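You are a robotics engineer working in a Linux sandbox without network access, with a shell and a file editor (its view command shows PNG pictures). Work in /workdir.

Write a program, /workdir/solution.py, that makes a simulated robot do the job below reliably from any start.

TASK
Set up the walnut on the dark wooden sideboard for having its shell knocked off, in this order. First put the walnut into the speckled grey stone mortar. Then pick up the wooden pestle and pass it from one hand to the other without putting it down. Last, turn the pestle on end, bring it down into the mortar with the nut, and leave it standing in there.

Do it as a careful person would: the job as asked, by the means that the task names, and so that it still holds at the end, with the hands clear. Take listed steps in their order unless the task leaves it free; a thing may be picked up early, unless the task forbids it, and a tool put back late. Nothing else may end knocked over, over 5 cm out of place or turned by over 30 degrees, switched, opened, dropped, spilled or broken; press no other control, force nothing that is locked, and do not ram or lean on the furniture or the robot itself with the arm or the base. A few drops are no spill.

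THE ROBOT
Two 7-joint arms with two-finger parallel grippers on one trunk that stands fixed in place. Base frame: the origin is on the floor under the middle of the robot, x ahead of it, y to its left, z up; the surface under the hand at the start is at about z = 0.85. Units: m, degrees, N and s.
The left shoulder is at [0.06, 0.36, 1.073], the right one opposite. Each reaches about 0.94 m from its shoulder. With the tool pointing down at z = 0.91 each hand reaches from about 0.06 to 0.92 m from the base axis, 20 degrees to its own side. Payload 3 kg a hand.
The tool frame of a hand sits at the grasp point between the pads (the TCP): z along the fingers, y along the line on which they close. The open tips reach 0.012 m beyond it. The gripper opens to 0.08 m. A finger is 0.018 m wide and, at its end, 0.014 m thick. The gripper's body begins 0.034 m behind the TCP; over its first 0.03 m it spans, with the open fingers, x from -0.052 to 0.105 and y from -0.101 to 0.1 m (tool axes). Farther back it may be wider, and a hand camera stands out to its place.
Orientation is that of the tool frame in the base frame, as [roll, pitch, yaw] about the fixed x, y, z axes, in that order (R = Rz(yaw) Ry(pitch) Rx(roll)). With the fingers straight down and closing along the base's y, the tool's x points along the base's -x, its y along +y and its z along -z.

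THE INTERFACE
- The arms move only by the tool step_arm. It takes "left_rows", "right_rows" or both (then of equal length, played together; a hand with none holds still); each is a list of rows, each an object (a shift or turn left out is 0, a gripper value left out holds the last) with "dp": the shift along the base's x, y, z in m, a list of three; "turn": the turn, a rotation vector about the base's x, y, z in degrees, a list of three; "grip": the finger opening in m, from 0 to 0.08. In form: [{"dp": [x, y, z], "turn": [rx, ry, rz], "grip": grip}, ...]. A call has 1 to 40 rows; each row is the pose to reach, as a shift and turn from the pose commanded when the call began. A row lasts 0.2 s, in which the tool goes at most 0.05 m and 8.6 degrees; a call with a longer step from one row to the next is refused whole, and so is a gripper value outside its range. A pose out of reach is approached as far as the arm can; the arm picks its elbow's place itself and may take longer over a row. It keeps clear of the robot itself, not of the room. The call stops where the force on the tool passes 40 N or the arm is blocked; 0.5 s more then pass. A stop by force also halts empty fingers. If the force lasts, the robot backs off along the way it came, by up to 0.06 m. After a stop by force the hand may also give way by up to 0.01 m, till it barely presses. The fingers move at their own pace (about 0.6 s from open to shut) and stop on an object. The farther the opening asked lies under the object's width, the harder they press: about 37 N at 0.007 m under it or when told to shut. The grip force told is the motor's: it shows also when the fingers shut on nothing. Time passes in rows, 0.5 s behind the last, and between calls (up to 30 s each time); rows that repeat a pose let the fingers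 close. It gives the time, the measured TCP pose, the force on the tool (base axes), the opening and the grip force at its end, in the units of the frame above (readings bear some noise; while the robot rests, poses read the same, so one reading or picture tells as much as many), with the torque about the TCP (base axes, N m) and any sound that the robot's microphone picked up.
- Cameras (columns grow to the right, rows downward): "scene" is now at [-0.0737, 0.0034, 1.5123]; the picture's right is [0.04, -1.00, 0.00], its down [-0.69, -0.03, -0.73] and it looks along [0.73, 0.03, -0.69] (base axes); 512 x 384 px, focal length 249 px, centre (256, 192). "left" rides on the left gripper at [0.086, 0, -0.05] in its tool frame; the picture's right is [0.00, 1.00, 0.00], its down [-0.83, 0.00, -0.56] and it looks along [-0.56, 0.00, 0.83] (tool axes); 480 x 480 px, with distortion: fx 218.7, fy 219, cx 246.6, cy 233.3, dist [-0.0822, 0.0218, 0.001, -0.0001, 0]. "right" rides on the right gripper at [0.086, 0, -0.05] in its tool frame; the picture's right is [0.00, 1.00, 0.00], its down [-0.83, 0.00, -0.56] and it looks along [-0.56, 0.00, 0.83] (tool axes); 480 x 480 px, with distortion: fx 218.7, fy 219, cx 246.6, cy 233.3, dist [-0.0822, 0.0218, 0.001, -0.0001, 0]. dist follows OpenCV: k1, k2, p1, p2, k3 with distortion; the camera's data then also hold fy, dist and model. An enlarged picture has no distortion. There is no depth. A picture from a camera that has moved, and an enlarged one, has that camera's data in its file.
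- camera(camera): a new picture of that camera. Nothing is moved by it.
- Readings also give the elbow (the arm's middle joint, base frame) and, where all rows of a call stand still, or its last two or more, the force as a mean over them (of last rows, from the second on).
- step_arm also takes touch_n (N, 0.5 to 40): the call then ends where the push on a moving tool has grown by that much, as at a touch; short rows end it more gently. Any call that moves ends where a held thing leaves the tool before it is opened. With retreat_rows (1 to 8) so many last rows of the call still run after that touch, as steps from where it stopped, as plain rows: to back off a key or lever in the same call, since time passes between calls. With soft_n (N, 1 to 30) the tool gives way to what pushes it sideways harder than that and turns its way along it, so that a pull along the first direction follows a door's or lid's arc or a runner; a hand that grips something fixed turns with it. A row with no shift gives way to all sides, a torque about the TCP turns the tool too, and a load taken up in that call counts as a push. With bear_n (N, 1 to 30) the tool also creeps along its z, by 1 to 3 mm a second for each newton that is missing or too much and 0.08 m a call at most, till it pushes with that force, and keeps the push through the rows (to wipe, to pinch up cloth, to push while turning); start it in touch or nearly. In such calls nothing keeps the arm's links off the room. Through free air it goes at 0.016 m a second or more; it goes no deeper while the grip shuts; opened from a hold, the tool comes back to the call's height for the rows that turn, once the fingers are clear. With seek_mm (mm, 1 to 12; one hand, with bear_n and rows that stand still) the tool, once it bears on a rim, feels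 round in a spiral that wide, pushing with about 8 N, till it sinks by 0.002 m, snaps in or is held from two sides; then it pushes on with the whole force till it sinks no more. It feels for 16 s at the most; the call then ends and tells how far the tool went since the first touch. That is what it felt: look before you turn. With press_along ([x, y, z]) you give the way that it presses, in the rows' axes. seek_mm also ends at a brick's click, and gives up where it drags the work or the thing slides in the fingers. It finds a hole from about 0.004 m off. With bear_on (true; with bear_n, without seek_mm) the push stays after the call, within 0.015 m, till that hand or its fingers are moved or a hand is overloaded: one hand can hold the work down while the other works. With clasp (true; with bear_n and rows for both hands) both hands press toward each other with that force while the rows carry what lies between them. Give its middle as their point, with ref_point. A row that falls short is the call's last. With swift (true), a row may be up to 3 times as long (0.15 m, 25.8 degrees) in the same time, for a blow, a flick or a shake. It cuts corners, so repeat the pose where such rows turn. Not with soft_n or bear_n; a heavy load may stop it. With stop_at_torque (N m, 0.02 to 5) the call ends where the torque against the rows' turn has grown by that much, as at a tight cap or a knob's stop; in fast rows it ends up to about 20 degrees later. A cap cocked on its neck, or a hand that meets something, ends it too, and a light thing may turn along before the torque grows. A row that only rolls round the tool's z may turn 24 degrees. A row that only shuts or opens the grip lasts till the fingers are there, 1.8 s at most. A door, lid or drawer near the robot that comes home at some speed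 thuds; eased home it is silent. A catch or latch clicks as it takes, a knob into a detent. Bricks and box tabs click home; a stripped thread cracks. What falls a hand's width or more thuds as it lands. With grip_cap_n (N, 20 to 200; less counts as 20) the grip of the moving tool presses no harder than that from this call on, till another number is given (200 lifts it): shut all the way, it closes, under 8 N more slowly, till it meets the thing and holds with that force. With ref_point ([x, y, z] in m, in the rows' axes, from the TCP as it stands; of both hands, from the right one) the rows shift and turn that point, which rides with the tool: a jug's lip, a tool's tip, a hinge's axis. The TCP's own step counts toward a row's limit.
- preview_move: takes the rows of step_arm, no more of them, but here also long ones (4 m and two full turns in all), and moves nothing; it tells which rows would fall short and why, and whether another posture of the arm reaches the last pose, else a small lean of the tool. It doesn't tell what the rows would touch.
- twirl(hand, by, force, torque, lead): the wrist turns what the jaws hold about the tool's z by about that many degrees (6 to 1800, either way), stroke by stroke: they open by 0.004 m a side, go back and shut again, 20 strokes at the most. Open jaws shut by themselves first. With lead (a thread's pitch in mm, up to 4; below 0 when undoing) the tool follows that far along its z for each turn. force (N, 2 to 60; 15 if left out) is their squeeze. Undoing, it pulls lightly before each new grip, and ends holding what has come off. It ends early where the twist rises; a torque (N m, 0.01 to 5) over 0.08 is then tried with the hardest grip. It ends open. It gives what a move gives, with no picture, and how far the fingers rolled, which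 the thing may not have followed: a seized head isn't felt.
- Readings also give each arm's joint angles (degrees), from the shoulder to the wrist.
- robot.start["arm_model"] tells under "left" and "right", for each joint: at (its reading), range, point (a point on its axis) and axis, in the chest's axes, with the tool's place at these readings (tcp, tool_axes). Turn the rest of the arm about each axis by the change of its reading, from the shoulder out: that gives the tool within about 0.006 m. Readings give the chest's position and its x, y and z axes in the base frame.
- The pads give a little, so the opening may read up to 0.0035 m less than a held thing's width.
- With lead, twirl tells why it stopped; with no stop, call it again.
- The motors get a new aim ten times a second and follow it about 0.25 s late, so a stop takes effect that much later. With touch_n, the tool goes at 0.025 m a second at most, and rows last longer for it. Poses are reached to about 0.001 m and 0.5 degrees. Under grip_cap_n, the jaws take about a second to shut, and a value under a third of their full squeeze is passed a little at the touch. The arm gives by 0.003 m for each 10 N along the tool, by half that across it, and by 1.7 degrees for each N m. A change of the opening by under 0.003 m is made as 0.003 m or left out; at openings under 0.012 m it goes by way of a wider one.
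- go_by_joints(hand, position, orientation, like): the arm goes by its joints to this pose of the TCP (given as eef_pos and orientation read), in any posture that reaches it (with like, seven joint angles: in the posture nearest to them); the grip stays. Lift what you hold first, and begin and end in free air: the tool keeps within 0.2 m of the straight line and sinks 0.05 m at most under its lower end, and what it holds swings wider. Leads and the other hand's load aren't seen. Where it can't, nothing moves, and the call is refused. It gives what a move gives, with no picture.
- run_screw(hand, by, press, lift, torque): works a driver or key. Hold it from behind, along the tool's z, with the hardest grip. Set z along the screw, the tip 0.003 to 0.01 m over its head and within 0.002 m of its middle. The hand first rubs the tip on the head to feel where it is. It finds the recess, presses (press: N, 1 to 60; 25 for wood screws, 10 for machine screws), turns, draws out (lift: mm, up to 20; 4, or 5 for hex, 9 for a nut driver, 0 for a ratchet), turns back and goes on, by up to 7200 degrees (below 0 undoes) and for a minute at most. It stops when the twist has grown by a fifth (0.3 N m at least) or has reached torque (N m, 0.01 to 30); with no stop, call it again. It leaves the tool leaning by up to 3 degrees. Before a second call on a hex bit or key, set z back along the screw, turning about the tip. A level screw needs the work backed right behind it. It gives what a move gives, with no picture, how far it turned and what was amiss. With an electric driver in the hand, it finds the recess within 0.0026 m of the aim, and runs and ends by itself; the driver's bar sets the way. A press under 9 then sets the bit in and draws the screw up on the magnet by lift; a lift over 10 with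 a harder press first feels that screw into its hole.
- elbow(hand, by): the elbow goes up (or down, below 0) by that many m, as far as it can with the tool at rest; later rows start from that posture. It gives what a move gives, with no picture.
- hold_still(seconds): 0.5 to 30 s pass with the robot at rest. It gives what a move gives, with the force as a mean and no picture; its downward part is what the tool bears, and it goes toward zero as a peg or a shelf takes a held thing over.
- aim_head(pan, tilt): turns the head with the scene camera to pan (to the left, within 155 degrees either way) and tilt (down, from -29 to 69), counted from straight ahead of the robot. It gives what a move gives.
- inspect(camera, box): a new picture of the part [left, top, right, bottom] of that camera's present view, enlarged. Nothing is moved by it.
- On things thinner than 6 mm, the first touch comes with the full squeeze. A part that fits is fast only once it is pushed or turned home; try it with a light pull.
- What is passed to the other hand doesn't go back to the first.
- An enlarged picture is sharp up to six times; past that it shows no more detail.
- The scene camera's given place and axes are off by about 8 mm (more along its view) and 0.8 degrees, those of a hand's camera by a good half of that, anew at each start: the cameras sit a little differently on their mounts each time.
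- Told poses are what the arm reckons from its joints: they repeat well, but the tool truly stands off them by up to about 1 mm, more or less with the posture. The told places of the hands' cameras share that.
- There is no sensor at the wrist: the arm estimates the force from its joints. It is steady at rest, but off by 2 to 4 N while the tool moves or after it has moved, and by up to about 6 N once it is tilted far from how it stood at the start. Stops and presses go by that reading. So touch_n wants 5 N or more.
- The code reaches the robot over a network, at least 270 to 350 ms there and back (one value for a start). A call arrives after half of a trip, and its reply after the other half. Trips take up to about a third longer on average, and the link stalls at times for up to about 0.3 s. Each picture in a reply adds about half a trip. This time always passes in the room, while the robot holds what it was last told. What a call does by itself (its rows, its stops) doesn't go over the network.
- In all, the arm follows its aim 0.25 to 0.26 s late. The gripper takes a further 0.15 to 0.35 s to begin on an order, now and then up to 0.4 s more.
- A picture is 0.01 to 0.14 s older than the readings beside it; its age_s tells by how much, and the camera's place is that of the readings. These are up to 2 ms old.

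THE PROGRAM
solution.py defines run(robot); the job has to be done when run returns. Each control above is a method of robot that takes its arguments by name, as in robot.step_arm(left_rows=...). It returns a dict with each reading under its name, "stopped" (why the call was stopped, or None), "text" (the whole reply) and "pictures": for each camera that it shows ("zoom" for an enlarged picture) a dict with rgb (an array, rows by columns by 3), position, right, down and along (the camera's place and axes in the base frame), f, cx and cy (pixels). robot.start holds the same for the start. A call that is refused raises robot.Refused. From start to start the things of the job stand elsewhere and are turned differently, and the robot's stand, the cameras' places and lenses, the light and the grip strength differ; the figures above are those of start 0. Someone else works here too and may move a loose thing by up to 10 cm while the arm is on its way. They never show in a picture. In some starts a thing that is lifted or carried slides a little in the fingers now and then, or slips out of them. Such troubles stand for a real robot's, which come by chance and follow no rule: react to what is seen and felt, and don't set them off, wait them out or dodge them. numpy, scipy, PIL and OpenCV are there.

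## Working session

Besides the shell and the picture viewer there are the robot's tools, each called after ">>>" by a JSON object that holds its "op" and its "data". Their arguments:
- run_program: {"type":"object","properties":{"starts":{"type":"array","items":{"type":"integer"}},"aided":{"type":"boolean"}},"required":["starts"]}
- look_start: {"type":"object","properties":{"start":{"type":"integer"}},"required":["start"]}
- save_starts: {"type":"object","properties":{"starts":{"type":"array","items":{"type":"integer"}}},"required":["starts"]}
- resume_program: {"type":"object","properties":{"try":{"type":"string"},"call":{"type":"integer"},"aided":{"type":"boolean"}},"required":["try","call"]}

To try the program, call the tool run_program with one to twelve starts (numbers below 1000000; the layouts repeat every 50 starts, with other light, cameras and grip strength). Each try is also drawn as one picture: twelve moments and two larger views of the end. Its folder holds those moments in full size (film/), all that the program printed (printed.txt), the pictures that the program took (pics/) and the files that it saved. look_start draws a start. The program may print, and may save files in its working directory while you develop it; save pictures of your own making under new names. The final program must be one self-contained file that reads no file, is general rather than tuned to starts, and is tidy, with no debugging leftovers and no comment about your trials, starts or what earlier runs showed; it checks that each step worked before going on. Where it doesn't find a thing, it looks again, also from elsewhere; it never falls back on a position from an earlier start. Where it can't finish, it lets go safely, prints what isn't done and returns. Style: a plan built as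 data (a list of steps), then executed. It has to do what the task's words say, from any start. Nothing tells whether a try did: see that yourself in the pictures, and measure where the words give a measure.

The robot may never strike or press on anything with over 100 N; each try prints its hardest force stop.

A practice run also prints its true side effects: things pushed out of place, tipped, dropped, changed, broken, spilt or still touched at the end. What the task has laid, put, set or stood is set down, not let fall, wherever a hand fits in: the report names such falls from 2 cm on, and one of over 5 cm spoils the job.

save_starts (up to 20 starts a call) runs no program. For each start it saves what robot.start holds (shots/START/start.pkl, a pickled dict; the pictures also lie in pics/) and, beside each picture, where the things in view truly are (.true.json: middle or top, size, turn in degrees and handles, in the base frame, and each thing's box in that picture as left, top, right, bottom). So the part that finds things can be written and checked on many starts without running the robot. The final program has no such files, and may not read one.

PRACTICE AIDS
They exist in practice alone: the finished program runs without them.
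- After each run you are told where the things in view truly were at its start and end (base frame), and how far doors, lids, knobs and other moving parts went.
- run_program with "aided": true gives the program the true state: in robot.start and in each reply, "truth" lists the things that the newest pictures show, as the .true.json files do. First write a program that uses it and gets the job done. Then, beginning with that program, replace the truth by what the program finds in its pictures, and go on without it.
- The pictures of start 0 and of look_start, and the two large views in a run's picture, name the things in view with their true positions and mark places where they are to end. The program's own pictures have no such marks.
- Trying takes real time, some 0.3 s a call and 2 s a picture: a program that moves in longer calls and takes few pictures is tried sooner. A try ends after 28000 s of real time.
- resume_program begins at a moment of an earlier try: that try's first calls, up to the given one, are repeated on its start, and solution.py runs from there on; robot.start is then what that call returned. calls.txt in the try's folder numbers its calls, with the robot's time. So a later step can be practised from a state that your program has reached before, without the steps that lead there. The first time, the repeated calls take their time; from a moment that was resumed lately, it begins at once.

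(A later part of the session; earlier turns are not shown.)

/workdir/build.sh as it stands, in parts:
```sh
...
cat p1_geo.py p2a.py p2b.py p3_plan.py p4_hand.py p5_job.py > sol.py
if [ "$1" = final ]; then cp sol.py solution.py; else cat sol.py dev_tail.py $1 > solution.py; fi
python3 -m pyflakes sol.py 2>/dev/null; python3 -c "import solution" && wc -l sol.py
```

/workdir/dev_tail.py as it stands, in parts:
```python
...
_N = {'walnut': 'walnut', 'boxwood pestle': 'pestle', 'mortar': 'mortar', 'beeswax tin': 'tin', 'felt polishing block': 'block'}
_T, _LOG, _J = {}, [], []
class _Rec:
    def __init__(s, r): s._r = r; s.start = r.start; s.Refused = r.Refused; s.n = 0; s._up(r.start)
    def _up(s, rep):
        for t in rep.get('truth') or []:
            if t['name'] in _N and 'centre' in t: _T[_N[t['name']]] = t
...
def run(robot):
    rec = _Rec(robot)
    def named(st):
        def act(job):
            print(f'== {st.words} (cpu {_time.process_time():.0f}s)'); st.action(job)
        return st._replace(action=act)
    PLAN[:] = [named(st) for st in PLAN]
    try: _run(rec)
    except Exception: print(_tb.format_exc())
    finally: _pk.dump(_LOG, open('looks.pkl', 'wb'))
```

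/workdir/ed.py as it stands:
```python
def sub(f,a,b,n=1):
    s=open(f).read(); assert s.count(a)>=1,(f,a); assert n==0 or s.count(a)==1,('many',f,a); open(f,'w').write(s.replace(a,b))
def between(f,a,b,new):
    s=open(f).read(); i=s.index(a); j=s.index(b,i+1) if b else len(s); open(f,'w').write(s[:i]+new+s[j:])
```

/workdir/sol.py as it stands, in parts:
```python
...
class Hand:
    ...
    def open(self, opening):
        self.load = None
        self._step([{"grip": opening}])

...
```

>>> {"op": "run_program", "data": {"starts": [2,4,5,6,7,9], "aided": true}}

```text
start 2: the program ran to its end; ended at 450 s after 143 calls; force stops 0; side effects: boxwood pestle is still touched; picture: runs/010_start2/film.png
truly, at the start (base frame, m): walnut middle [0.725, -0.198, 0.865], turned 113.0 degrees; mortar middle [0.802, 0.133, 0.895], turned 59.0 degrees; boxwood pestle middle [0.588, -0.046, 0.866], turned 35.0 degrees; tone arm middle [0.627, 0.344, 0.969], turned to 0.0 degrees (shut 0.0, open 48.0); record player knob middle [0.443, 0.367, 0.896], turned to 0.0 degrees (shut 0.0, open 90.0); felt polishing block middle [0.598, -0.287, 0.872], turned -94.0 degrees; record platter middle [0.637, 0.547, 0.945], turned to -0.0 degrees (shut 0.0, open 360.0); record player middle [0.634, 0.502, 0.904], turned -94.0 degrees; beeswax tin middle [0.617, -0.169, 0.865], turned -94.0 degrees
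truly, at the end (base frame, m): walnut middle [0.801, 0.132, 0.89], turned 166.0 degrees; mortar middle [0.802, 0.133, 0.895], turned 59.0 degrees; boxwood pestle middle [0.768, 0.119, 1.045], turned -153.0 degrees; mortar top [0.802, 0.133, 0.874], turned 59.0 degrees; record player plug middle [0.904, 0.22, 0.97], turned -94.0 degrees; tone arm middle [0.627, 0.344, 0.969], turned to 0.0 degrees (shut 0.0, open 48.0); record player cord middle [0.87, 0.291, 0.87]; beeswax tin middle [0.617, -0.169, 0.865], turned -94.0 degrees; felt polishing block middle [0.598, -0.287, 0.872], turned -94.0 degrees; middle sideboard drawer middle [0.6, 0.194, 0.722], slid to 0.0 (shut 0.0, open 0.316); record player middle [0.634, 0.502, 0.904], turned -94.0 degrees
truly, parts that move: tone arm turns from 0 (shut) to 48 (open) degrees: 0 at the start, 0 to 0 on the way, 0 at the end; record player knob turns from 0 (shut) to 90 (open) degrees: 0 at the start, 0 to 0 on the way, 0 at the end; record platter turns from 0 (shut) to 360 (open) degrees: -0 at the start, -0 to -0 on the way, -0 at the end; right sideboard drawer slides from 0 (shut) to 316 (open) mm: 0 at the start, 0 to 0 on the way, 0 at the end; middle sideboard drawer slides from 0 (shut) to 316 (open) mm: 0 at the start, 0 to 0 on the way, 0 at the end
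   -2   88  -36   50 -107]  pestle@[0.77, 0.118, 1.045]/-165/89 
  127 look left
     found  0.5s
Setback at 'stand the pestle in the mortar': the mortar is no longer where it was.
== pass the pestle to the other hand (cpu 28s)
== stand the pestle in the mortar (cpu 28s)
  128 t401 L n34 [ 456  478 1143] o20.5 F[-0.2 -2.1 -0.6] q[  2 -29 -16 137 -10  69 -24]  pestle@[0.481, 0.473, 1.108]/-12/52 
  129 t403 L n4 [ 420  520 1150] o20.5 F[ 1.4 -0.6 -1.7] q[ -3 -31 -17 136  -9  74 -16]  pestle@[0.443, 0.52, 1.114]/0/54 
  130 t407 R n13 [ 639 -160 1180] o79.9 F[0.3 0.6 0. ] q[ 12  -5   8 117 -13  42  28]   
  131 look right mount [ 3.3 -1.6 -6.2 -0.2] q1.00
     found mortar:[0.6 5.4 0. ](0.80) tin:[3.6 0.9 0. ](0.94) block:[-2.7 11.2  0. ](0.75) 0.5s
  132 t412 R n13 [ 419 -520 1150] o79.9 F[-0.2 -0.7  0.4] q[  0 -32 -20 136 -11  74 -14]   
  133 t420 L n34 [ 739  151 1094] o20.5 F[-1.3 -0.4 -2.3] q[ 24  18  -3  98 -33  47 -97]  pestle@[0.741, 0.146, 1.051]/-80/86 
  134 t421 L n3 [ 767  117 1089] o20.5 F[-0.7  0.5 -2.7] q[  25   26   -2   88  -36   50 -107]  pestle@[0.768, 0.118, 1.045]/-163/89 
  135 look left
     found  0.5s
Setback at 'stand the pestle in the mortar': the mortar is no longer where it was.
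== pass the pestle to the other hand (cpu 30s)
== stand the pestle in the mortar (cpu 30s)
  136 t430 L n34 [ 449  488 1145] o20.5 F[ 1.1 -1.2 -1.1] q[  2 -30 -17 136 -10  70 -22]  pestle@[0.473, 0.484, 1.109]/-9/53 
  137 t431 L n3 [ 419  521 1150] o20.5 F[ 0.4 -0.8 -1.2] q[ -2 -32 -18 137 -10  74 -15]  pestle@[0.443, 0.521, 1.114]/0/54 
  138 t435 R n13 [ 640 -161 1180] o79.9 F[0.4 0.6 0.8] q[ 12  -5   8 116 -13  43  28]  pestle@[0.444, 0.52, 1.113]/0/54 
  139 look right mount [ 3.3 -1.6 -6.2 -0.2] q1.00
     found mortar:[0.2 5.2 0. ](0.80) tin:[3.3 1.  0. ](0.94) block:[-2.9 11.3  0. ](0.74) 0.5s
  140 t440 R n13 [ 422 -519 1150] o79.9 F[-0.6 -0.5  1.2] q[  0 -32 -20 136 -11  74 -14]   
  141 t448 L n34 [ 738  150 1094] o20.5 F[-0.1 -0.2 -1.9] q[ 25  18  -4  98 -33  47 -97]  pestle@[0.741, 0.145, 1.051]/-78/86 
  142 t450 L n3 [ 767  118 1088] o20.5 F[-1.2 -0.4 -1.2] q[  26   25   -2   88  -36   50 -107]  pestle@[0.768, 0.119, 1.045]/-156/89 
  143 look left
     found  0.5s
Setback at 'stand the pestle in the mortar': the mortar is no longer where it was.
While letting go: there is no place to put the pestle down.
Not done: pass the pestle to the other hand; stand the pestle in the mortar; see that the pestle stays standing; take the hands clear.

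start 4: the program ran to its end; ended at 382 s after 129 calls; force stops 0; side effects: none; picture: runs/010_start4/film.png
truly, at the start (base frame, m): walnut middle [0.765, -0.274, 0.865], turned -122.0 degrees; mortar middle [0.68, -0.02, 0.895], turned -96.0 degrees; boxwood pestle middle [0.415, 0.076, 0.866], turned -3.0 degrees; mortar top [0.68, -0.02, 0.874], turned -96.0 degrees; record player plug middle [0.83, 0.271, 0.97], turned -92.0 degrees; tone arm middle [0.548, 0.382, 0.969], turned to 0.0 degrees (shut 0.0, open 48.0); felt polishing block middle [0.394, -0.201, 0.872], turned -92.0 degrees; record player cord middle [0.794, 0.339, 0.87]; beeswax tin middle [0.408, -0.081, 0.865], turned -92.0 degrees; record player knob middle [0.363, 0.395, 0.896], turned to 0.0 degrees (shut 0.0, open 90.0)
truly, at the end (base frame, m): walnut middle [0.66, -0.022, 0.889], turned -107.0 degrees; mortar middle [0.68, -0.02, 0.895], turned -96.0 degrees; boxwood pestle middle [0.694, -0.013, 0.948], turned 153.0 degrees; mortar top [0.68, -0.02, 0.874], turned -96.0 degrees; record platter middle [0.549, 0.585, 0.945], turned to -0.0 degrees (shut 0.0, open 360.0); tone arm middle [0.548, 0.382, 0.969], turned to 0.0 degrees (shut 0.0, open 48.0); record player middle [0.548, 0.54, 0.904], turned -92.0 degrees; record player knob middle [0.363, 0.395, 0.896], turned to 0.0 degrees (shut 0.0, open 90.0); felt polishing block middle [0.394, -0.201, 0.872], turned -92.0 degrees
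truly, parts that move: tone arm turns from 0 (shut) to 48 (open) degrees: 0 at the start, 0 to 0 on the way, 0 at the end; record player knob turns from 0 (shut) to 90 (open) degrees: 0 at the start, 0 to 0 on the way, 0 at the end; record platter turns from 0 (shut) to 360 (open) degrees: -0 at the start, -0 to -0 on the way, -0 at the end; right sideboard drawer slides from 0 (shut) to 316 (open) mm: 0 at the start, 0 to 0 on the way, 0 at the end; middle sideboard drawer slides from 0 (shut) to 316 (open) mm: 0 at the start, 0 to 0 on the way, 0 at the end; left sideboard drawer slides from 0 (shut) to 316 (open) mm: -0 at the start, -0 to -0 on the way, -0 at the end
ound pestle:[-0.1 -0.6 -0. ] yaw 105.3/105.0 tilt 2.6/90(0.94) 0.6s
  106 t323 L n24 [459  45 985] o59.7 F[ 1.  -0.3  1.6] q[  47   10   -5  116  -12   74 -162]   
  107 t326 L n8 [470  10 985] o59.7 F[ 1.3 -0.3  2.7] q[  48   20   -2  103  -14   85 -204]   
  108 look left
     found tin:[-0.2 -1.3  0. ](0.87) 0.5s
  109 t331 L n17 [462  36 906] o59.7 F[ 0.8 -0.1  2.7] q[  46   22   -2  112  -15   73 -202]   
  110 look left
     found  0.4s
  111 t334 L n9 [457  57 868] o59.7 F[1.5 0.  1.4] q[  46   23   -4  117  -16   66 -203]   
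  112 t336 L n1 [456  57 868] o20.4 F[1.5 0.  1.7] q[  46   23   -4  117  -16   66 -203]   
  113 t339 L n10 [470   9 985] o20.4 F[ 0.8  0.2 -0.5] q[  46   20   -1  103  -14   85 -205]  pestle@[0.457, 0.055, 0.983]/105/90 
== pass the pestle to the other hand (cpu 22s)
== stand the pestle in the mortar (cpu 22s)
  114 t347 L n34 [ 635  -22 1089] o20.4 F[ 3.4  0.3 -0.5] q[ 49  12 -14 113 -91  29 -68]  pestle@[0.638, -0.021, 1.04]/-144/90 
  115 look left
     found mortar:[2.9 0.7 0. ](0.72) 0.4s
     held pestle:[-0.1 -0.6  5.5] yaw -175.9/106.0 tilt 89.2/90 (array([-37. ,   0.9,  23.3]), -62.9, 0.2) 0.0s
     in mortar walnut:None
  116 t352 L n15 [ 703  -11 1076] o20.4 F[ 1.6  1.2 -0.5] q[ 44  21 -15 103 -91  24 -69]  pestle@[0.708, -0.01, 1.027]/2/90 
  117 look left
     held pestle:[-1.1 -0.7  5.8] yaw -124.2/2.0 tilt 89.9/90 (array([-36.5,   0.3,  23.1]), -63.1, 0.3) 0.0s
  118 t360 L n35 [696 -14 997] o20.4 F[2.6 0.2 1.5] q[  45   27  -15  103 -102   25  -54] STOP stopped in row 31 (left hand): the force on the tool changed by as much as was asked; the  walnut@[0.662, -0.022, 0.889]/-107/0 pestle@[0.698, -0.013, 0.949]/177/90 
  120 look left
     held pestle:[ 0.2 -0.8  4.9] yaw 178.6/177.0 tilt 87.2/90 (array([-37.6,   0.4,  21.7]), -65.9, 0.1) 0.0s
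  121 t363 L n1 [695 -14 997] o24.3 F[2.2 0.4 1.1] q[  45   27  -15  103 -102   26  -54]  pestle@[0.694, -0.013, 0.948]/153/90 
  123 t366 L n1 [695 -14 997] o50.4 F[2.2 0.4 1. ] q[  45   27  -15  103 -102   26  -54]   
  124 t368 L n6 [ 614  -14 1038] o50.4 F[3.3 0.4 1.7] q[  50   13  -13  118 -100   32  -56]   
== see that the pestle stays standing (cpu 23s)
  126 look left
== take the hands clear (cpu 23s)
  127 t377 L n24 [ 473  375 1120] o50.4 F[-0.1 -1.5  0.5] q[ 33 -41 -32 149 -27  53 -30]   
  128 t380 L n9 [ 420  520 1150] o50.4 F[ 1.2 -1.3  1. ] q[ 17 -36 -33 136 -20  77  -6]   
Done: the walnut is in the mortar, and the pestle has changed hands and stands in it.

start 5: the program ran to its end; ended at 502 s after 145 calls; force stops 0; side effects: none; picture: runs/010_start5/film.png
truly, at the start (base frame, m): walnut middle [0.557, -0.189, 0.865], turned -127.0 degrees; mortar middle [0.787, 0.079, 0.895], turned 11.0 degrees; boxwood pestle middle [0.633, 0.033, 0.866], turned -99.0 degrees; tone arm middle [0.563, 0.469, 0.969], turned to 0.0 degrees (shut 0.0, open 48.0); record player plug middle [0.849, 0.366, 0.97], turned -90.0 degrees; felt polishing block middle [0.379, -0.163, 0.872], turned -90.0 degrees; record player knob middle [0.379, 0.477, 0.896], turned to 0.0 degrees (shut 0.0, open 90.0); record player cord middle [0.81, 0.434, 0.87]; middle sideboard drawer middle [0.548, 0.317, 0.722], slid to 0.0 (shut 0.0, open 0.316); beeswax tin middle [0.389, -0.043, 0.865], turned -90.0 degrees
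truly, at the end (base frame, m): mortar middle [0.787, 0.079, 0.895], turned 11.0 degrees; boxwood pestle middle [0.565, 0.015, 0.866], turned -120.0 degrees; mortar top [0.787, 0.079, 0.874], turned 11.0 degrees; tone arm middle [0.563, 0.469, 0.969], turned to 0.0 degrees (shut 0.0, open 48.0); record platter middle [0.559, 0.672, 0.945], turned to -0.0 degrees (shut 0.0, open 360.0); record player middle [0.559, 0.627, 0.904], turned -90.0 degrees
truly, parts that move: tone arm turns from 0 (shut) to 48 (open) degrees: 0 at the start, 0 to 0 on the way, 0 at the end; record player knob turns from 0 (shut) to 90 (open) degrees: 0 at the start, 0 to 0 on the way, 0 at the end; middle sideboard drawer slides from 0 (shut) to 316 (open) mm: 0 at the start, 0 to 0 on the way, 0 at the end; right sideboard drawer slides from 0 (shut) to 316 (open) mm: 0 at the start, 0 to 0 on the way, 0 at the end; record platter turns from 0 (shut) to 360 (open) degrees: -0 at the start, -0 to -0 on the way, -0 at the end
 pestle@[0.522, 0.407, 1.12]/-31/23 
  126 t429 L n9 [ 420  520 1150] o20.9 F[-0.5 -0.4  0.9] q[-13 -30  -9 136  -5  74 -19]  pestle@[0.458, 0.52, 1.126]/0/31 
  127 t433 R n13 [ 641 -159 1181] o79.9 F[-1.  -0.8 -0.1] q[  2  -5  18 116 -12  43  28]   
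  128 look right mount [-4.5  4.   0.8  0.4] q0.92
     found mortar:[0.8 0.1 0. ](0.89) 0.4s
  129 t438 R n13 [ 420 -521 1149] o79.9 F[ 0.4 -0.5  0.6] q[-11 -31 -11 137  -5  73 -19]   
  130 t446 L n35 [ 679  163 1102] o20.9 F[-0.2  1.3  0.6] q[  8   4  10 121 -67  23 -61]  pestle@[0.68, 0.141, 1.063]/-89/75 
  131 t448 L n9 [ 745   71 1088] o20.9 F[0.3 2.4 0.2] q[ 16  20  11 102 -91  33 -74]  pestle@[0.748, 0.072, 1.043]/12/92 
  132 look left
     found  0.4s
Setback at 'stand the pestle in the mortar': the mortar is no longer where it was.
== pass the pestle to the other hand (cpu 31s)
== stand the pestle in the mortar (cpu 31s)
  133 t457 L n35 [ 486  428 1138] o20.9 F[ 0.8  0.5 -1.1] q[ -3 -30  -6 142  -4  55 -41]  pestle@[0.522, 0.406, 1.12]/-31/23 
  134 t460 L n9 [ 420  520 1150] o20.9 F[ 0.9 -0.6 -0.4] q[-14 -30  -8 136  -4  74 -20]  pestle@[0.458, 0.52, 1.126]/0/30 
  135 t464 R n13 [ 640 -159 1180] o79.9 F[ 0.7 -0.7 -1.4] q[  0  -5  20 117 -12  42  27]   
  136 look right mount [-4.5  4.   0.8  0.4] q0.92
     found mortar:[ 0.6 -0.5  0. ](0.91) 0.4s
  137 t469 R n13 [ 419 -521 1150] o79.9 F[-0.2  1.1  0.4] q[-11 -30 -11 136  -6  74 -19]   
  138 t477 L n35 [ 678  163 1102] o20.9 F[-0.1  1.8  1.3] q[  6   4  11 121 -68  23 -60]  pestle@[0.68, 0.141, 1.062]/-89/76 
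  139 t480 L n9 [ 744   71 1088] o20.9 F[0.1 2.3 1.2] q[ 15  20  12 102 -91  34 -73]  pestle@[0.747, 0.071, 1.043]/6/92 
  140 look left
     found  0.4s
Setback at 'stand the pestle in the mortar': the mortar is no longer where it was.
  141 t486 L n25 [610  93 985] o20.9 F[-1.4 -0.3 -0.8] q[ -21   25   44  108   12   59 -106]  pestle@[0.587, 0.054, 0.982]/-120/2 
  142 t492 L n26 [587  53 869] o20.9 F[-0.3 -0.4  1.7] q[ -13   36   40  112    8   43 -104]  pestle@[0.564, 0.014, 0.868]/-120/1 
  143 t494 L n1 [587  53 869] o59.8 F[ 0.1 -0.1  0.2] q[ -13   36   40  112    8   43 -104]  pestle@[0.565, 0.015, 0.866]/-120/2 
  144 t497 L n9 [610  93 985] o59.8 F[-0.9 -0.8  0.8] q[ -21   25   44  108   12   58 -106]   
  145 t502 L n22 [ 420  520 1150] o59.8 F[-0.2 -0.3  0.1] q[-52 -33  24 136  13  75 -36]   
Not done: pass the pestle to the other hand; stand the pestle in the mortar; see that the pestle stays standing; take the hands clear.

start 6: the program ran to its end; ended at 190 s after 79 calls; force stops 0; side effects: none; picture: runs/010_start6/film.png
truly, at the start (base frame, m): walnut middle [0.634, -0.226, 0.865], turned -31.0 degrees; mortar middle [0.695, 0.045, 0.895], turned -56.0 degrees; boxwood pestle middle [0.55, 0.256, 0.866], turned -48.0 degrees; tone arm middle [0.624, 0.422, 0.969], turned to 0.0 degrees (shut 0.0, open 48.0); record player knob middle [0.44, 0.444, 0.896], turned to 0.0 degrees (shut 0.0, open 90.0); record player plug middle [0.901, 0.298, 0.97], turned -94.0 degrees; felt polishing block middle [0.445, -0.145, 0.872], turned -94.0 degrees; record player middle [0.631, 0.58, 0.904], turned -94.0 degrees; record platter middle [0.634, 0.624, 0.945], turned to -0.0 degrees (shut 0.0, open 360.0); record player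 cord middle [0.867, 0.369, 0.87]; beeswax tin middle [0.464, -0.027, 0.865], turned -94.0 degrees; middle sideboard drawer middle [0.598, 0.271, 0.722], slid to 0.0 (shut 0.0, open 0.316)
truly, at the end (base frame, m): walnut middle [0.677, 0.045, 0.889], turned -23.0 degrees; mortar middle [0.695, 0.045, 0.895], turned -56.0 degrees; boxwood pestle middle [0.711, 0.048, 0.948], turned 156.0 degrees; mortar top [0.695, 0.045, 0.874], turned -56.0 degrees; record player knob middle [0.44, 0.444, 0.896], turned to 0.0 degrees (shut 0.0, open 90.0); tone arm middle [0.624, 0.422, 0.969], turned to 0.0 degrees (shut 0.0, open 48.0); record platter middle [0.634, 0.624, 0.945], turned to -0.0 degrees (shut 0.0, open 360.0); record player middle [0.631, 0.58, 0.904], turned -94.0 degrees
truly, parts that move: tone arm turns from 0 (shut) to 48 (open) degrees: 0 at the start, 0 to 0 on the way, 0 at the end; record player knob turns from 0 (shut) to 90 (open) degrees: 0 at the start, 0 to 0 on the way, 0 at the end; record platter turns from 0 (shut) to 360 (open) degrees: -0 at the start, -0 to -0 on the way, -0 at the end; middle sideboard drawer slides from 0 (shut) to 316 (open) mm: 0 at the start, 0 to 0 on the way, 0 at the end; right sideboard drawer slides from 0 (shut) to 316 (open) mm: 0 at the start, 0 to 0 on the way, 0 at the end; left sideboard drawer slides from 0 (shut) to 316 (open) mm: -0 at the start, -0 to -0 on the way, -0 at the end
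-0.5] yaw -71.0/-70.0 tilt 1.8/2 (array([-49.9,  -0.8,   1.8]), 89.7, 0.6) 0.0s
  56 t131 L n10 [ 501  224 1021] o50.0 F[2.7 0.  0. ] q[  62  -26  -54  152   58   31 -112]   
  57 look right
  58 look left
     held pestle:[-0.4  0.9 -0.8] yaw -70.9/-70.0 tilt 2.5/2 (array([-51.5,  -0.3,   1.9]), 89.0, 0.5) 0.0s
  59 t135 L n10 [514 187 991] o50.0 F[ 0.3  0.1 -0.9] q[  76  -18  -62  148   73   30 -122]   
  60 t138 L n1 [514 188 991] o20.8 F[ 0.3 -0.5 -0.8] q[  76  -18  -62  149   73   29 -122]   
  61 t139 R n1 [546  96 989] o60.5 F[0.3 1.5 0.8] q[ 44  24  -1  98   2  57 -68]   
  62 t141 R n5 [ 558   57 1037] o60.5 F[0.1 1.1 0.7] q[ 41  19  -1  98   2  62 -71]   
== stand the pestle in the mortar (cpu 13s)
  63 t146 R n19 [ 420 -520 1150] o60.5 F[-0.8 -0.1 -0.5] q[  4 -33 -23 136 -12  75 -12]   
  64 t155 L n39 [ 652   40 1088] o20.7 F[ 2.  -0.9 -1.8] q[  54   10  -26  115  -27   28 -129]  pestle@[0.651, 0.04, 1.041]/-149/89 
  65 look left
     found  0.5s
     held pestle:[ 2.4 -0.1  4.5] yaw -102.6/-149.0 tilt 89.4/89 (array([-23.5,   0.3,  35.9]), -35.1, 0.4) 0.0s
     in mortar walnut:[ 1.6 -0.3  0.5]
  66 t160 L n15 [ 723   48 1077] o20.6 F[ 1.4 -1.9 -1.9] q[  49   21  -25  103  -16   27 -140]  pestle@[0.723, 0.048, 1.027]/162/90 
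  67 camera pestle@[0.723, 0.048, 1.027]/161/89
  67 look left
     held pestle:[2.1 0.1 4. ] yaw 40.3/161.0 tilt 89.5/89 (array([-24.8,  -0.1,  38.5]), -35.1, 0.0) 0.0s
  68 t167 L n34 [716  48 998] o20.5 F[ 2.9 -0.4 -2. ] q[  48   26  -24  107  -18   18 -135] STOP stopped in row 31 (left hand): the force on the tool changed by as much as was asked; the  walnut@[0.678, 0.045, 0.889]/-23/0 pestle@[0.714, 0.048, 0.949]/175/88 
  70 look left
     held pestle:[ 1.8 -0.1  4. ] yaw 170.2/172.0 tilt 88.2/88 (array([-25.2,  -0.3,  37.1]), -36.6, -0.0) 0.0s
  71 t171 L n1 [715  47 998] o24.5 F[ 3.1 -0.5 -2.2] q[  48   26  -25  107  -18   18 -135]  pestle@[0.711, 0.048, 0.948]/161/90 
  73 t174 L n1 [715  47 998] o49.5 F[ 3.1 -0.4 -2.1] q[  48   26  -25  107  -18   18 -135]   
  74 t176 L n7 [ 663   47 1071] o49.5 F[ 3.  -0.9 -1.7] q[  54   13  -27  114  -26   26 -130]   
== see that the pestle stays standing (cpu 14s)
  76 look left
== take the hands clear (cpu 14s)
  77 t186 L n24 [ 481  402 1130] o49.5 F[ 2.2 -2.2 -1.1] q[ 27 -34 -29 141 -18  62 -36]   
  78 t188 L n8 [ 421  520 1150] o49.5 F[ 1.4 -0.8 -0.4] q[ 10 -34 -28 136 -16  76  -9]   
Done: the walnut is in the mortar, and the pestle has changed hands and stands in it.

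start 7: the program ran to its end; ended at 46 s after 16 calls; force stops 0; side effects: none; picture: runs/010_start7/film.png
truly, at the start (base frame, m): walnut middle [0.615, -0.091, 0.865], turned 156.0 degrees; mortar middle [0.738, 0.11, 0.895], turned 114.0 degrees; boxwood pestle middle [0.591, 0.095, 0.866], turned -108.0 degrees; tone arm middle [0.53, 0.409, 0.969], turned to 0.0 degrees (shut 0.0, open 48.0); felt polishing block middle [0.417, -0.218, 0.872], turned -93.0 degrees; coffee bowl middle [0.687, -0.181, 1.585], turned -93.0 degrees; beeswax tin middle [0.433, -0.099, 0.865], turned -93.0 degrees; record player knob middle [0.346, 0.426, 0.896], turned to 0.0 degrees (shut 0.0, open 90.0); coffee bowl middle [0.694, -0.011, 1.585], turned -93.0 degrees; coffee bowl middle [0.702, 0.159, 1.585], turned -93.0 degrees; coffee bowl middle [0.71, 0.329, 1.585], turned -93.0 degrees
truly, at the end (base frame, m): walnut middle [0.52, -0.117, 0.865], turned 151.0 degrees; mortar middle [0.738, 0.11, 0.895], turned 114.0 degrees; boxwood pestle middle [0.591, 0.095, 0.866], turned -108.0 degrees; mortar top [0.738, 0.11, 0.874], turned 114.0 degrees; tone arm middle [0.53, 0.409, 0.969], turned to 0.0 degrees (shut 0.0, open 48.0); record platter middle [0.534, 0.612, 0.945], turned to -0.0 degrees (shut 0.0, open 360.0); record player knob middle [0.346, 0.426, 0.896], turned to 0.0 degrees (shut 0.0, open 90.0); record player middle [0.532, 0.567, 0.904], turned -93.0 degrees; felt polishing block middle [0.417, -0.218, 0.872], turned -93.0 degrees
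truly, parts that move: tone arm turns from 0 (shut) to 48 (open) degrees: 0 at the start, 0 to 0 on the way, 0 at the end; record player knob turns from 0 (shut) to 90 (open) degrees: 0 at the start, 0 to 0 on the way, 0 at the end; right sideboard drawer slides from 0 (shut) to 316 (open) mm: 0 at the start, 0 to 0 on the way, 0 at the end; middle sideboard drawer slides from 0 (shut) to 316 (open) mm: 0 at the start, 0 to 0 on the way, 0 at the end; record platter turns from 0 (shut) to 360 (open) degrees: -0 at the start, -0 to -0 on the way, -0 at the end
) pestle:[-1.5  1.4 -0. ] yaw -107.4/-108.0 tilt 2.6/2(0.92) walnut:[0.5 0.9 0.5](0.88) 0.7s
  8 t19 L n15 [615 -90 914] o60.0 F[-0.9  0.1 -0.4] q[ 25  40  18  85 -14  57  88]  walnut@[0.52, -0.117, 0.865]/151/0 
  9 look left
     found walnut:[ 0.7 -0.3  0.5](0.93) 0.4s
Setback at 'pick up the walnut': the walnut is 10 cm from where it was.
  10 t22 L n5 [621 -89 986] o60.0 F[ 0.  -0.7  0.1] q[ 25  36  18  81 -12  65  87]   
== pick up the walnut (cpu 5s)
  11 t25 L n9 [ 521 -118  985] o60.0 F[ 1.4 -0.2 -0.4] q[ 20  28  30  97 -16  59  50]   
  12 look left
     found mortar:[ 2.1 10.2  0. ](0.68) tin:[ 0.9 -0.9  0. ](0.93) walnut:[0.9 0.4 0.5](0.94) pestle:[-0.   1.2 -0. ] yaw -106.9/-108.0 tilt 2.6/2(0.93) block:[-3.3 -0.5  0. ](0.76) 0.7s
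  13 t30 L n15 [ 521 -117  915] o60.0 F[-0.4 -0.7  1.1] q[ 22  33  28 100 -19  52  52]   
  14 look left
     found tin:[-0.1 -0.7  0. ](0.92) walnut:[-95.6 -97.4   0.5](0.86) 0.5s
Setback at 'pick up the walnut': the walnut is 14 cm from where it was.
  15 t33 L n5 [ 521 -117  985] o60.0 F[-0.2 -0.8 -1. ] q[ 21  27  29  98 -16  59  50]   
== pick up the walnut (cpu 7s)
Setback at 'pick up the walnut': neither hand can get at the walnut.
== pick up the walnut (cpu 8s)
Setback at 'pick up the walnut': neither hand can get at the walnut.
== pick up the walnut (cpu 8s)
Setback at 'pick up the walnut': neither hand can get at the walnut.
== pick up the walnut (cpu 9s)
Setback at 'pick up the walnut': neither hand can get at the walnut.
== pick up the walnut (cpu 10s)
Setback at 'pick up the walnut': neither hand can get at the walnut.
== pick up the walnut (cpu 11s)
Setback at 'pick up the walnut': neither hand can get at the walnut.
== pick up the walnut (cpu 11s)
Setback at 'pick up the walnut': neither hand can get at the walnut.
== pick up the walnut (cpu 12s)
Setback at 'pick up the walnut': neither hand can get at the walnut.
== pick up the walnut (cpu 13s)
Setback at 'pick up the walnut': neither hand can get at the walnut.
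== pick up the walnut (cpu 13s)
Setback at 'pick up the walnut': neither hand can get at the walnut.
== pick up the walnut (cpu 14s)
Setback at 'pick up the walnut': neither hand can get at the walnut.
  16 t45 L n20 [ 420  520 1150] o60.0 F[-0.1 -0.9 -0.3] q[-14 -30  -8 136  -4  74 -20]   
Not done: pick up the walnut; put the walnut into the mortar; pick up the pestle; pass the pestle to the other hand; stand the pestle in the mortar; see that the pestle stays standing; take the hands clear.

start 9: the program ran to its end; ended at 440 s after 149 calls; force stops 0; side effects: walnut on the floor; picture: runs/010_start9/film.png
truly, at the start (base frame, m): walnut middle [0.665, -0.289, 0.865], turned 112.0 degrees; mortar middle [0.808, 0.128, 0.895], turned 86.0 degrees; boxwood pestle middle [0.653, 0.119, 0.866], turned -149.0 degrees; tone arm middle [0.615, 0.383, 0.969], turned to 0.0 degrees (shut 0.0, open 48.0); record player knob middle [0.432, 0.406, 0.896], turned to 0.0 degrees (shut 0.0, open 90.0); record platter middle [0.626, 0.586, 0.945], turned to -0.0 degrees (shut 0.0, open 360.0); beeswax tin middle [0.404, -0.114, 0.865], turned -95.0 degrees; record player middle [0.623, 0.541, 0.904], turned -95.0 degrees; felt polishing block middle [0.385, -0.232, 0.872], turned -95.0 degrees; record player plug middle [0.892, 0.259, 0.97], turned -95.0 degrees; record player cord middle [0.859, 0.33, 0.87]
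truly, at the end (base frame, m): mortar middle [0.808, 0.128, 0.895], turned 86.0 degrees; boxwood pestle middle [0.653, 0.119, 0.866], turned -149.0 degrees; mortar top [0.808, 0.128, 0.874], turned 86.0 degrees; record player knob middle [0.432, 0.406, 0.896], turned to 0.0 degrees (shut 0.0, open 90.0); record platter middle [0.626, 0.586, 0.945], turned to -0.0 degrees (shut 0.0, open 360.0); tone arm middle [0.615, 0.383, 0.969], turned to 0.0 degrees (shut 0.0, open 48.0); record player middle [0.623, 0.541, 0.904], turned -95.0 degrees; felt polishing block middle [0.385, -0.232, 0.872], turned -95.0 degrees
truly, parts that move: tone arm turns from 0 (shut) to 48 (open) degrees: 0 at the start, 0 to 0 on the way, 0 at the end; record player knob turns from 0 (shut) to 90 (open) degrees: 0 at the start, 0 to 0 on the way, 0 at the end; record platter turns from 0 (shut) to 360 (open) degrees: -0 at the start, -0 to -0 on the way, -0 at the end; right sideboard drawer slides from 0 (shut) to 316 (open) mm: 0 at the start, 0 to 0 on the way, 0 at the end; middle sideboard drawer slides from 0 (shut) to 316 (open) mm: 0 at the start, 0 to 0 on the way, 0 at the end; left sideboard drawer slides from 0 (shut) to 316 (open) mm: -0 at the start, -0 to -0 on the way, -0 at the end
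2.6/2(0.93) walnut:[973.1 801.7 849.5](0.68) 0.5s
  131 t382 R n13 [ 420 -521 1150] o80.2 F[0.2 0.7 1.4] q[-10 -31 -12 136  -6  74 -18]   
  132 t387 L n23 [ 635 -222  986] o60.0 F[-1.   2.   1.7] q[ 24  50  31  68 -24  49  -5]   
  133 look left
     found  0.5s
Setback at 'pick up the walnut': the walnut is no longer where it was.
== pick up the walnut (cpu 43s)
  134 t394 L n23 [ 421  519 1149] o60.0 F[ 0.5  0.5 -0.4] q[-32 -30   7 137   4  73 -28]   
  135 t399 R n13 [ 640 -161 1180] o80.2 F[ 1.1 -2.1 -0.3] q[  2  -5  19 117 -12  42  28]   
  136 look right mount [-1.1  3.3  1.2  0.1] q1.00
     found pestle:[ 2.4  1.3 -0. ] yaw -148.5/-149.0 tilt 2.6/2(0.91) 0.5s
     in mortar walnut:None
  137 t403 R n13 [ 420 -520 1151] o80.2 F[ 0.9 -1.1 -2. ] q[-10 -31 -12 136  -6  74 -19]   
  138 t407 L n14 [ 640  120 1180] o80.2 F[0.  0.1 1.9] q[-29  -3  52 113 -13  44  32]   
  139 look left mount [ 2.4 -0.9  7.8 -0.6] q1.00
     found mortar:[-1.1  2.1  0. ](0.98) pestle:[ 2.6  0.5 -0. ] yaw -148.2/-149.0 tilt 2.6/2(0.95) 0.6s
     in mortar walnut:None
  140 t412 L n14 [ 420  520 1150] o80.2 F[-0.3 -2.2  1.4] q[-33 -30   8 136   4  73 -28]   
  141 t416 R n13 [ 600 -219 1120] o80.2 F[ 1.  -0.8  1.4] q[ 16  -3  -5 116  12  62 -68]   
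  142 look right mount [-1.1  3.3  1.2  0.1] q1.00
     found tin:[-1.2  3.2  0. ](0.69) block:[-1.4 -0.1  0. ](0.83) pestle:[-0.7  4.8 -0. ] yaw -149.9/-149.0 tilt 2.6/2(0.79) 0.6s
     in mortar walnut:None
  143 t421 R n13 [ 420 -520 1150] o80.2 F[ 1.7  0.  -1.3] q[-10 -30 -12 136  -6  74 -18]   
  144 t425 L n13 [ 599  222 1120] o80.2 F[ 0.5 -2.1  0.4] q[ -9  -3  20 117  14  62 -70]   
  145 look left mount [ 2.4 -0.9  7.8 -0.6] q1.00
     found mortar:[-1.6  1.2  0. ](0.96) tin:[ 1.7 -4.7  0. ](0.78) pestle:[ 0.2 -1.  -0. ] yaw -148.9/-149.0 tilt 2.6/2(0.94) walnut:[ 946.1 1299.4  849.5](0.70) 0.6s
  146 t434 L n24 [624 241 995] o60.0 F[-1.3 -0.6  0. ] q[ -3  10  15 118  -2  52  74]   
  147 t435 L n2 [626 244 985] o60.0 F[-0.8  0.3  0.4] q[ -2  11  14 118  -4  51  86]   
  148 look left
     found pestle:[ 2.9  1.8 -0. ] yaw -149.0/-149.0 tilt 2.6/2(0.96) 0.5s
Setback at 'pick up the walnut': the walnut is no longer where it was.
  149 t440 L n13 [ 420  520 1150] o60.0 F[-0.4 -1.9  0.5] q[-14 -30  -8 136  -4  74 -20]   
Not done: pick up the walnut; put the walnut into the mortar; pick up the pestle; pass the pestle to the other hand; stand the pestle in the mortar; see that the pestle stays standing; take the hands clear.
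```

```bash
cd /workdir && python3 - <<'E'
from ed import *
sub('dev_tail.py',"_T, _LOG, _J = {}, [], []","""_T, _LOG, _J = {}, [], []
import builtins as _b
def print(*a):
    s = ' '.join(map(str, a)); _J.append(s)
    if not s.startswith((' ', '==')): _b.print(s[:110] if 'Trace' not in s else s[-600:])""")
sub('dev_tail.py',"finally: _pk.dump(_LOG, open('looks.pkl', 'wb'))","finally: _pk.dump(_LOG, open('looks.pkl', 'wb')); open('log.txt', 'w').write('\\n'.join(_J) + '\\n')")
E
for r in runs/008_start0 runs/009_start22 runs/010_*; do cp $r/printed.txt $r/log.txt; done
head -48 runs/010_start9/log.txt | cut -c1-260
```

```text
== find the things (cpu 0s)
  1 t2 R n4 [ 440 -161 1200] o80.2 F[ 1.9  0.3 -2.1] q[ 20 -29   6 130   2  71   5]   
  2 look right mount [-1.1  3.3  1.2  0.1] q1.00
  3 t5 L n6 [ 440  219 1200] o80.2 F[-1.6  0.1  1.2] q[ 10 -33   8 134   4  72   9]   
  4 look left mount [ 2.4 -0.9  7.8 -0.6] q1.00
     found mortar:[-1.6  5.1  0. ](0.81) tin:[1.3 1.  0. ](0.91) walnut:[0.  2.7 0.5](0.86) block:[3.1 1.4 0. ](0.78) pestle:[0.7 2.6 0. ] yaw -149.9/-149.0 tilt 2.6/2(0.75) 0.6s
     found mortar:[0.2 3.  0. ](0.97) tin:[ 3.4 -2.5  0. ](0.79) pestle:[ 1.8  1.1 -0. ] yaw -148.4/-149.0 tilt 2.6/2(0.93) walnut:[ 3.4 -2.3  0.5](0.69) 0.6s
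== pick up the walnut (cpu 3s)
  5 t13 R n11 [ 420 -519 1150] o80.2 F[ 2.1 -2.6  0.3] q[  0 -32 -20 136 -11  74 -14]   
  6 t19 L n24 [ 554  -70 1064] o60.0 F[-0.3 -1.3  1.4] q[  33    8    8  120    1   24 -107]   
  7 t23 L n14 [ 622 -240  985] o60.0 F[ 1.9 -2.5  2.7] q[  34   42   14   88  -25   10 -165]   
  8 look left
     found walnut:[0.2 0.1 0.5](0.91) 0.4s
  9 t28 L n18 [ 644 -265  901] o60.0 F[ 1.3 -1.6  1.9] q[  37   56   11   74  -26    9 -163]  walnut@[0.712, -0.243, 0.865]/112/0 
  10 look left
     found walnut:[-0.1  1.5  0.5](0.89) 0.4s
Setback at 'pick up the walnut': the walnut is 7 cm from where it was.
  11 t31 L n6 [ 622 -239  985] o60.0 F[ 2.3 -1.   1.4] q[  33   42   15   88  -27   11 -163]   
== pick up the walnut (cpu 7s)
  12 t35 L n3 [ 674 -207  986] o60.0 F[ 1.6 -1.7  1.7] q[  30   46   17   74  -20   32 -169]   
  13 look left
     found walnut:[-0.6  0.2  0.5](0.91) 0.5s
  14 t40 L n17 [ 693 -227  907] o60.0 F[ 2.  -2.1  0.9] q[  33   60   15   62  -22   31 -169]   
  15 look left
     found walnut:[-0.4  0.4  0.5](0.92) 0.5s
  16 t44 L n9 [ 710 -240  870] o60.0 F[ 1.  -1.   1.6] q[  35   71   15   46  -21   35 -171]   
  17 t46 L n1 [ 710 -240  869] o31.9 F[ 1.9 -2.6  1.4] q[  35   71   16   46  -21   34 -171]  walnut@[0.711, -0.243, 0.866]/112/0 
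  18 t48 L n10 [ 673 -207  985] o31.9 F[ 1.3 -0.8 -0.7] q[  29   46   18   74  -22   32 -168]  walnut@[0.675, -0.209, 0.982]/112/0 
== put the walnut into the mortar (cpu 10s)
  19 t52 L n35 [ 682 -160 1030] o0.0 F[ 0.5 -3.1 -0.7] q[  29   39   14   78  -11   39 -145] STOP stopped in row 10 (left hand): the held thing left the tool; the commanded pose is now the walnut@[0.446, -0.507, 0.571]/148/136 
  20 hold_still walnut@[-0.328, -1.044, 0.021]/-88/92
Setback at 'put the walnut into the mortar': the walnut has left the left hand.
== pick up the walnut (cpu 10s)
  21 t59 L n24 [ 491  335 1118] o0.0 F[-0.4 -1.  -0.5] q[  2 -25   0 139   5  61 -52]  walnut@[-0.32, -1.055, 0.016]/-104/53 
  22 t61 L n9 [ 421  520 1150] o0.0 F[-0.6 -0.5  0.6] q[-17 -30  -6 136  -2  73 -22]   
  23 t66 R n13 [ 640 -161 1180] o80.2 F[ 1.1 -0.8  0.3] q[ 12  -5   8 117 -13  42  28]   
  24 look right mount [-1.1  3.3  1.2  0.1] q1.00
     found pestle:[ 2.2  1.4 -0. ] yaw -148.4/-149.0 tilt 2.6/2(0.91) 0.5s
     in mortar walnut:None
  25 t71 R n13 [ 420 -519 1150] o80.2 F[ 0.   1.  -0.7] q[  0 -32 -19 136 -11  74 -14]   
  26 t75 L n14 [ 640  120 1180] o80.2 F[ 0.2 -2.  -0.7] q[ -5  -2  29 113 -15  44  33]   
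  27 look left mount [ 2.4 -0.9  7.8 -0.6] q1.00
     found mortar:[-1.2  1.7  0. ](0.98) pestle:[ 2.6 -0.  -0. ] yaw -148.2/-149.0 tilt 2.6/2(0.95) walnut:[ 944.8 1289.2  849.5](0.65) 0.4s
  28 t80 L n14 [624 234 986] o60.0 F[-0.9  0.3  0.1] q[ -8  11  21 118  -5  51  88]   
  29 look left
     found pestle:[ 3.2  1.9 -0. ] yaw -149.0/-149.0 tilt 2.6/2(0.96) 0.5s
Setback at 'pick up the walnut': the walnut is no longer where it was.
== pick up the walnut (cpu 13s)
```

```bash
cd /workdir && for s in 2 4 5 6; do echo "-- $s"; grep -n "Setback\|STOP\|While" runs/010_start$s/log.txt | cut -c1-230 | head -9; done
```

```text
-- 2
65:Setback at 'stand the pestle in the mortar': the mortar is no longer where it was.
78:Setback at 'stand the pestle in the mortar': the mortar is no longer where it was.
91:Setback at 'stand the pestle in the mortar': the mortar is no longer where it was.
104:Setback at 'stand the pestle in the mortar': the mortar is no longer where it was.
117:Setback at 'stand the pestle in the mortar': the mortar is no longer where it was.
131:Setback at 'stand the pestle in the mortar': the mortar is no longer where it was.
144:Setback at 'stand the pestle in the mortar': the mortar is no longer where it was.
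157:Setback at 'stand the pestle in the mortar': the mortar is no longer where it was.
170:Setback at 'stand the pestle in the mortar': the mortar is no longer where it was.
-- 4
16:Setback at 'pick up the walnut': the walnut is 6 cm from where it was.
72:Setback at 'stand the pestle in the mortar': the mortar is no longer where it was.
85:Setback at 'stand the pestle in the mortar': the mortar is no longer where it was.
98:Setback at 'stand the pestle in the mortar': the mortar is no longer where it was.
111:Setback at 'stand the pestle in the mortar': the mortar is no longer where it was.
124:Setback at 'stand the pestle in the mortar': the mortar is no longer where it was.
127:  83 t246 L n34 [ 526  257 1120] o0.0 F[ 1.5 -0.6  0.8] q[ 26 -23 -12 140 -12  47 -66] STOP stopped in row 24 (left hand): the held thing left the tool; the commanded pose is now the pestle@[0.463, 0.131, 0.867]/54/93 
129:Setback at 'stand the pestle in the mortar': the pestle has left the left hand.
180:  118 t360 L n35 [696 -14 997] o20.4 F[2.6 0.2 1.5] q[  45   27  -15  103 -102   25  -54] STOP stopped in row 31 (left hand): the force on the tool changed by as much as was asked; the  walnut@[0.662, -0.022, 0.889]/-107/0 pes
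-- 5
64:Setback at 'stand the pestle in the mortar': the mortar is no longer where it was.
78:Setback at 'stand the pestle in the mortar': the mortar is no longer where it was.
91:Setback at 'stand the pestle in the mortar': the mortar is no longer where it was.
104:Setback at 'stand the pestle in the mortar': the mortar is no longer where it was.
117:Setback at 'stand the pestle in the mortar': the mortar is no longer where it was.
131:Setback at 'stand the pestle in the mortar': the mortar is no longer where it was.
144:Setback at 'stand the pestle in the mortar': the mortar is no longer where it was.
157:Setback at 'stand the pestle in the mortar': the mortar is no longer where it was.
170:Setback at 'stand the pestle in the mortar': the mortar is no longer where it was.
-- 6
40:  28 t64 R n9 [581 221 950] o0.0 F[-0.4  1.2  0.8] q[ 34  56  28  54 -26  75 -74] STOP stopped in row 7 (right hand): the held thing left the tool; the commanded pose is now the pestle@[0.544, 0.265, 0.866]/-49/2 
41:Setback at 'pick up the pestle': the pestle has left the right hand.
74:Setback at 'pass the pestle to the other hand': the way to the pestle's handle is not free.
103:  68 t167 L n34 [716  48 998] o20.5 F[ 2.9 -0.4 -2. ] q[  48   26  -24  107  -18   18 -135] STOP stopped in row 31 (left hand): the force on the tool changed by as much as was asked; the  walnut@[0.678, 0.045, 0.889]/-23/0 pes
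```

View /workdir/runs/010_start9/film.png

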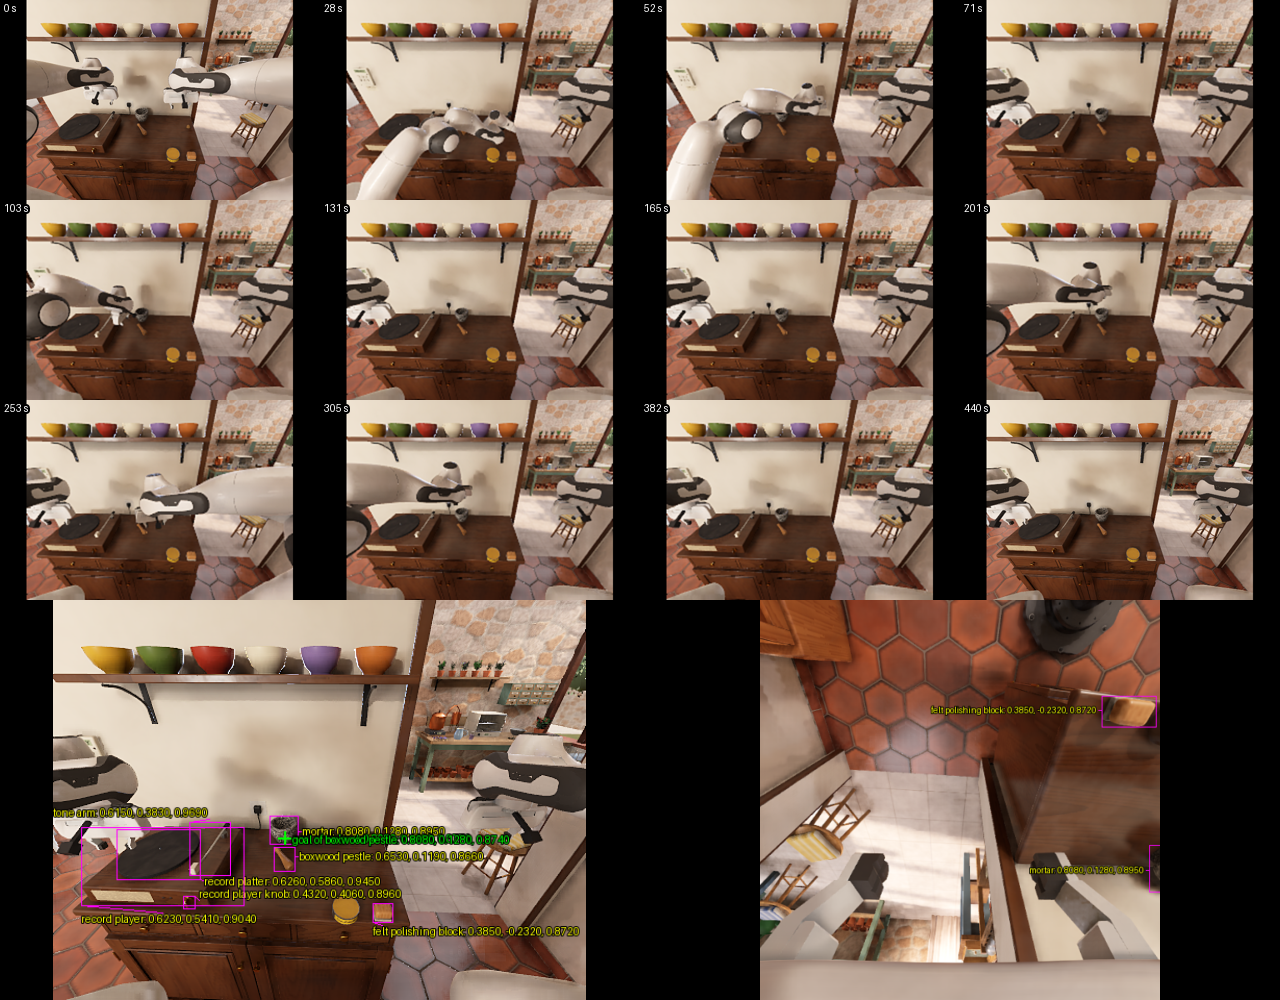

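```bash
cd /workdir && sed -n 17,21p runs/010_start9/calls.txt | cut -c1-400; sed -n 34,44p runs/010_start6/log.txt | cut -c1-250; sed -n 62,76p runs/010_start6/log.txt | cut -c1-250; sed -n 125,130p runs/010_start4/log.txt | cut -c1-250
```

```text
17 45.5 s step_arm
18 48.3 s step_arm
19 51.5 s step_arm
20 52.9 s hold_still
21 58.7 s step_arm
     found pestle:[ 0.7 -0.6 -0. ] yaw -48.2/-48.0 tilt 2.6/2(0.95) 0.4s
  24 t56 R n15 [583 219 915] o59.7 F[0.  1.  1.1] q[ 34  58  28  55 -27  72 -73]   
  25 look right
     found pestle:[ 0.7 -0.2 -0. ] yaw -48.5/-48.0 tilt 2.6/2(0.72) 0.4s
  26 t60 R n10 [584 219 869] o59.7 F[ 1.  -0.1  1.2] q[ 34  62  27  56 -28  68 -73]   
  27 t62 R n1 [583 218 869] o36.5 F[1.  0.4 0.2] q[ 34  61  27  57 -28  67 -73]   
  28 t64 R n9 [581 221 950] o0.0 F[-0.4  1.2  0.8] q[ 34  56  28  54 -26  75 -74] STOP stopped in row 7 (right hand): the held thing left the tool; the commanded pose is now the pestle@[0.544, 0.265, 0.866]/-49/2 
Setback at 'pick up the pestle': the pestle has left the right hand.
== pick up the pestle (cpu 7s)
  30 t71 R n24 [ 640 -160 1181] o79.9 F[1.7 0.9 0. ] q[ 12  -5   9 117 -14  42  29]   
  31 look right mount [ 4.8 -7.3 -3.2  0.2] q1.00
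  42 t101 R n9 [577 227 869] o60.0 F[-0.4 -0.6  0.5] q[ 47  59   3  56  -6  65 -79]   
  43 t103 R n1 [577 227 870] o36.5 F[-0.4 -0.7  0.6] q[ 47  59   3  56  -6  65 -79]   
  44 t106 R n9 [574 231 984] o36.5 F[-0.9  0.6 -0.8] q[ 48  54   4  48  -6  78 -79]  pestle@[0.541, 0.269, 0.981]/-49/3 
== pass the pestle to the other hand (cpu 10s)
  45 camera pestle@[0.542, 0.269, 0.982]/-49/3
  45 look right
     held pestle:[-1.1 -5.7 12.8] yaw -44.9/-49.0 tilt 6.7/3 (array([-45.6,   3.7, -12.6]), 80.5, -4.3) 0.0s
  46 t110 R n7 [547  96 986] o36.5 F[ 0.4  0.3 -1.3] q[ 49  28  -4  92  -6  65 -58]  pestle@[0.534, 0.143, 0.976]/-75/9 
  47 t115 L n16 [ 488  260 1050] o50.0 F[ 1.9 -1.1  1.1] q[  51  -33  -49  155   49   34 -106]   
  48 look right
  49 look left
     held pestle:[-5.   0.1 18.9] yaw -69.8/-74.0 tilt 12.2/9 (array([-48.7,   4.4, -17.2]), 68.7, -4.8) 0.0s
Setback at 'pass the pestle to the other hand': the way to the pestle's handle is not free.
== pass the pestle to the other hand (cpu 12s)
  50 t120 L n16 [ 420  520 1150] o50.0 F[-0.8 -0.4 -1.4] q[ -5 -31 -16 136  -8  74 -16]   
== pass the pestle to the other hand (cpu 16s)
== stand the pestle in the mortar (cpu 16s)
  83 t246 L n34 [ 526  257 1120] o0.0 F[ 1.5 -0.6  0.8] q[ 26 -23 -12 140 -12  47 -66] STOP stopped in row 24 (left hand): the held thing left the tool; the commanded pose is now the pestle@[0.463, 0.131, 0.867]/54/93 
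  84 hold_still pestle@[0.463, 0.132, 0.866]/55/90
Setback at 'stand the pestle in the mortar': the pestle has left the left hand.
== pick up the pestle (cpu 16s)
```

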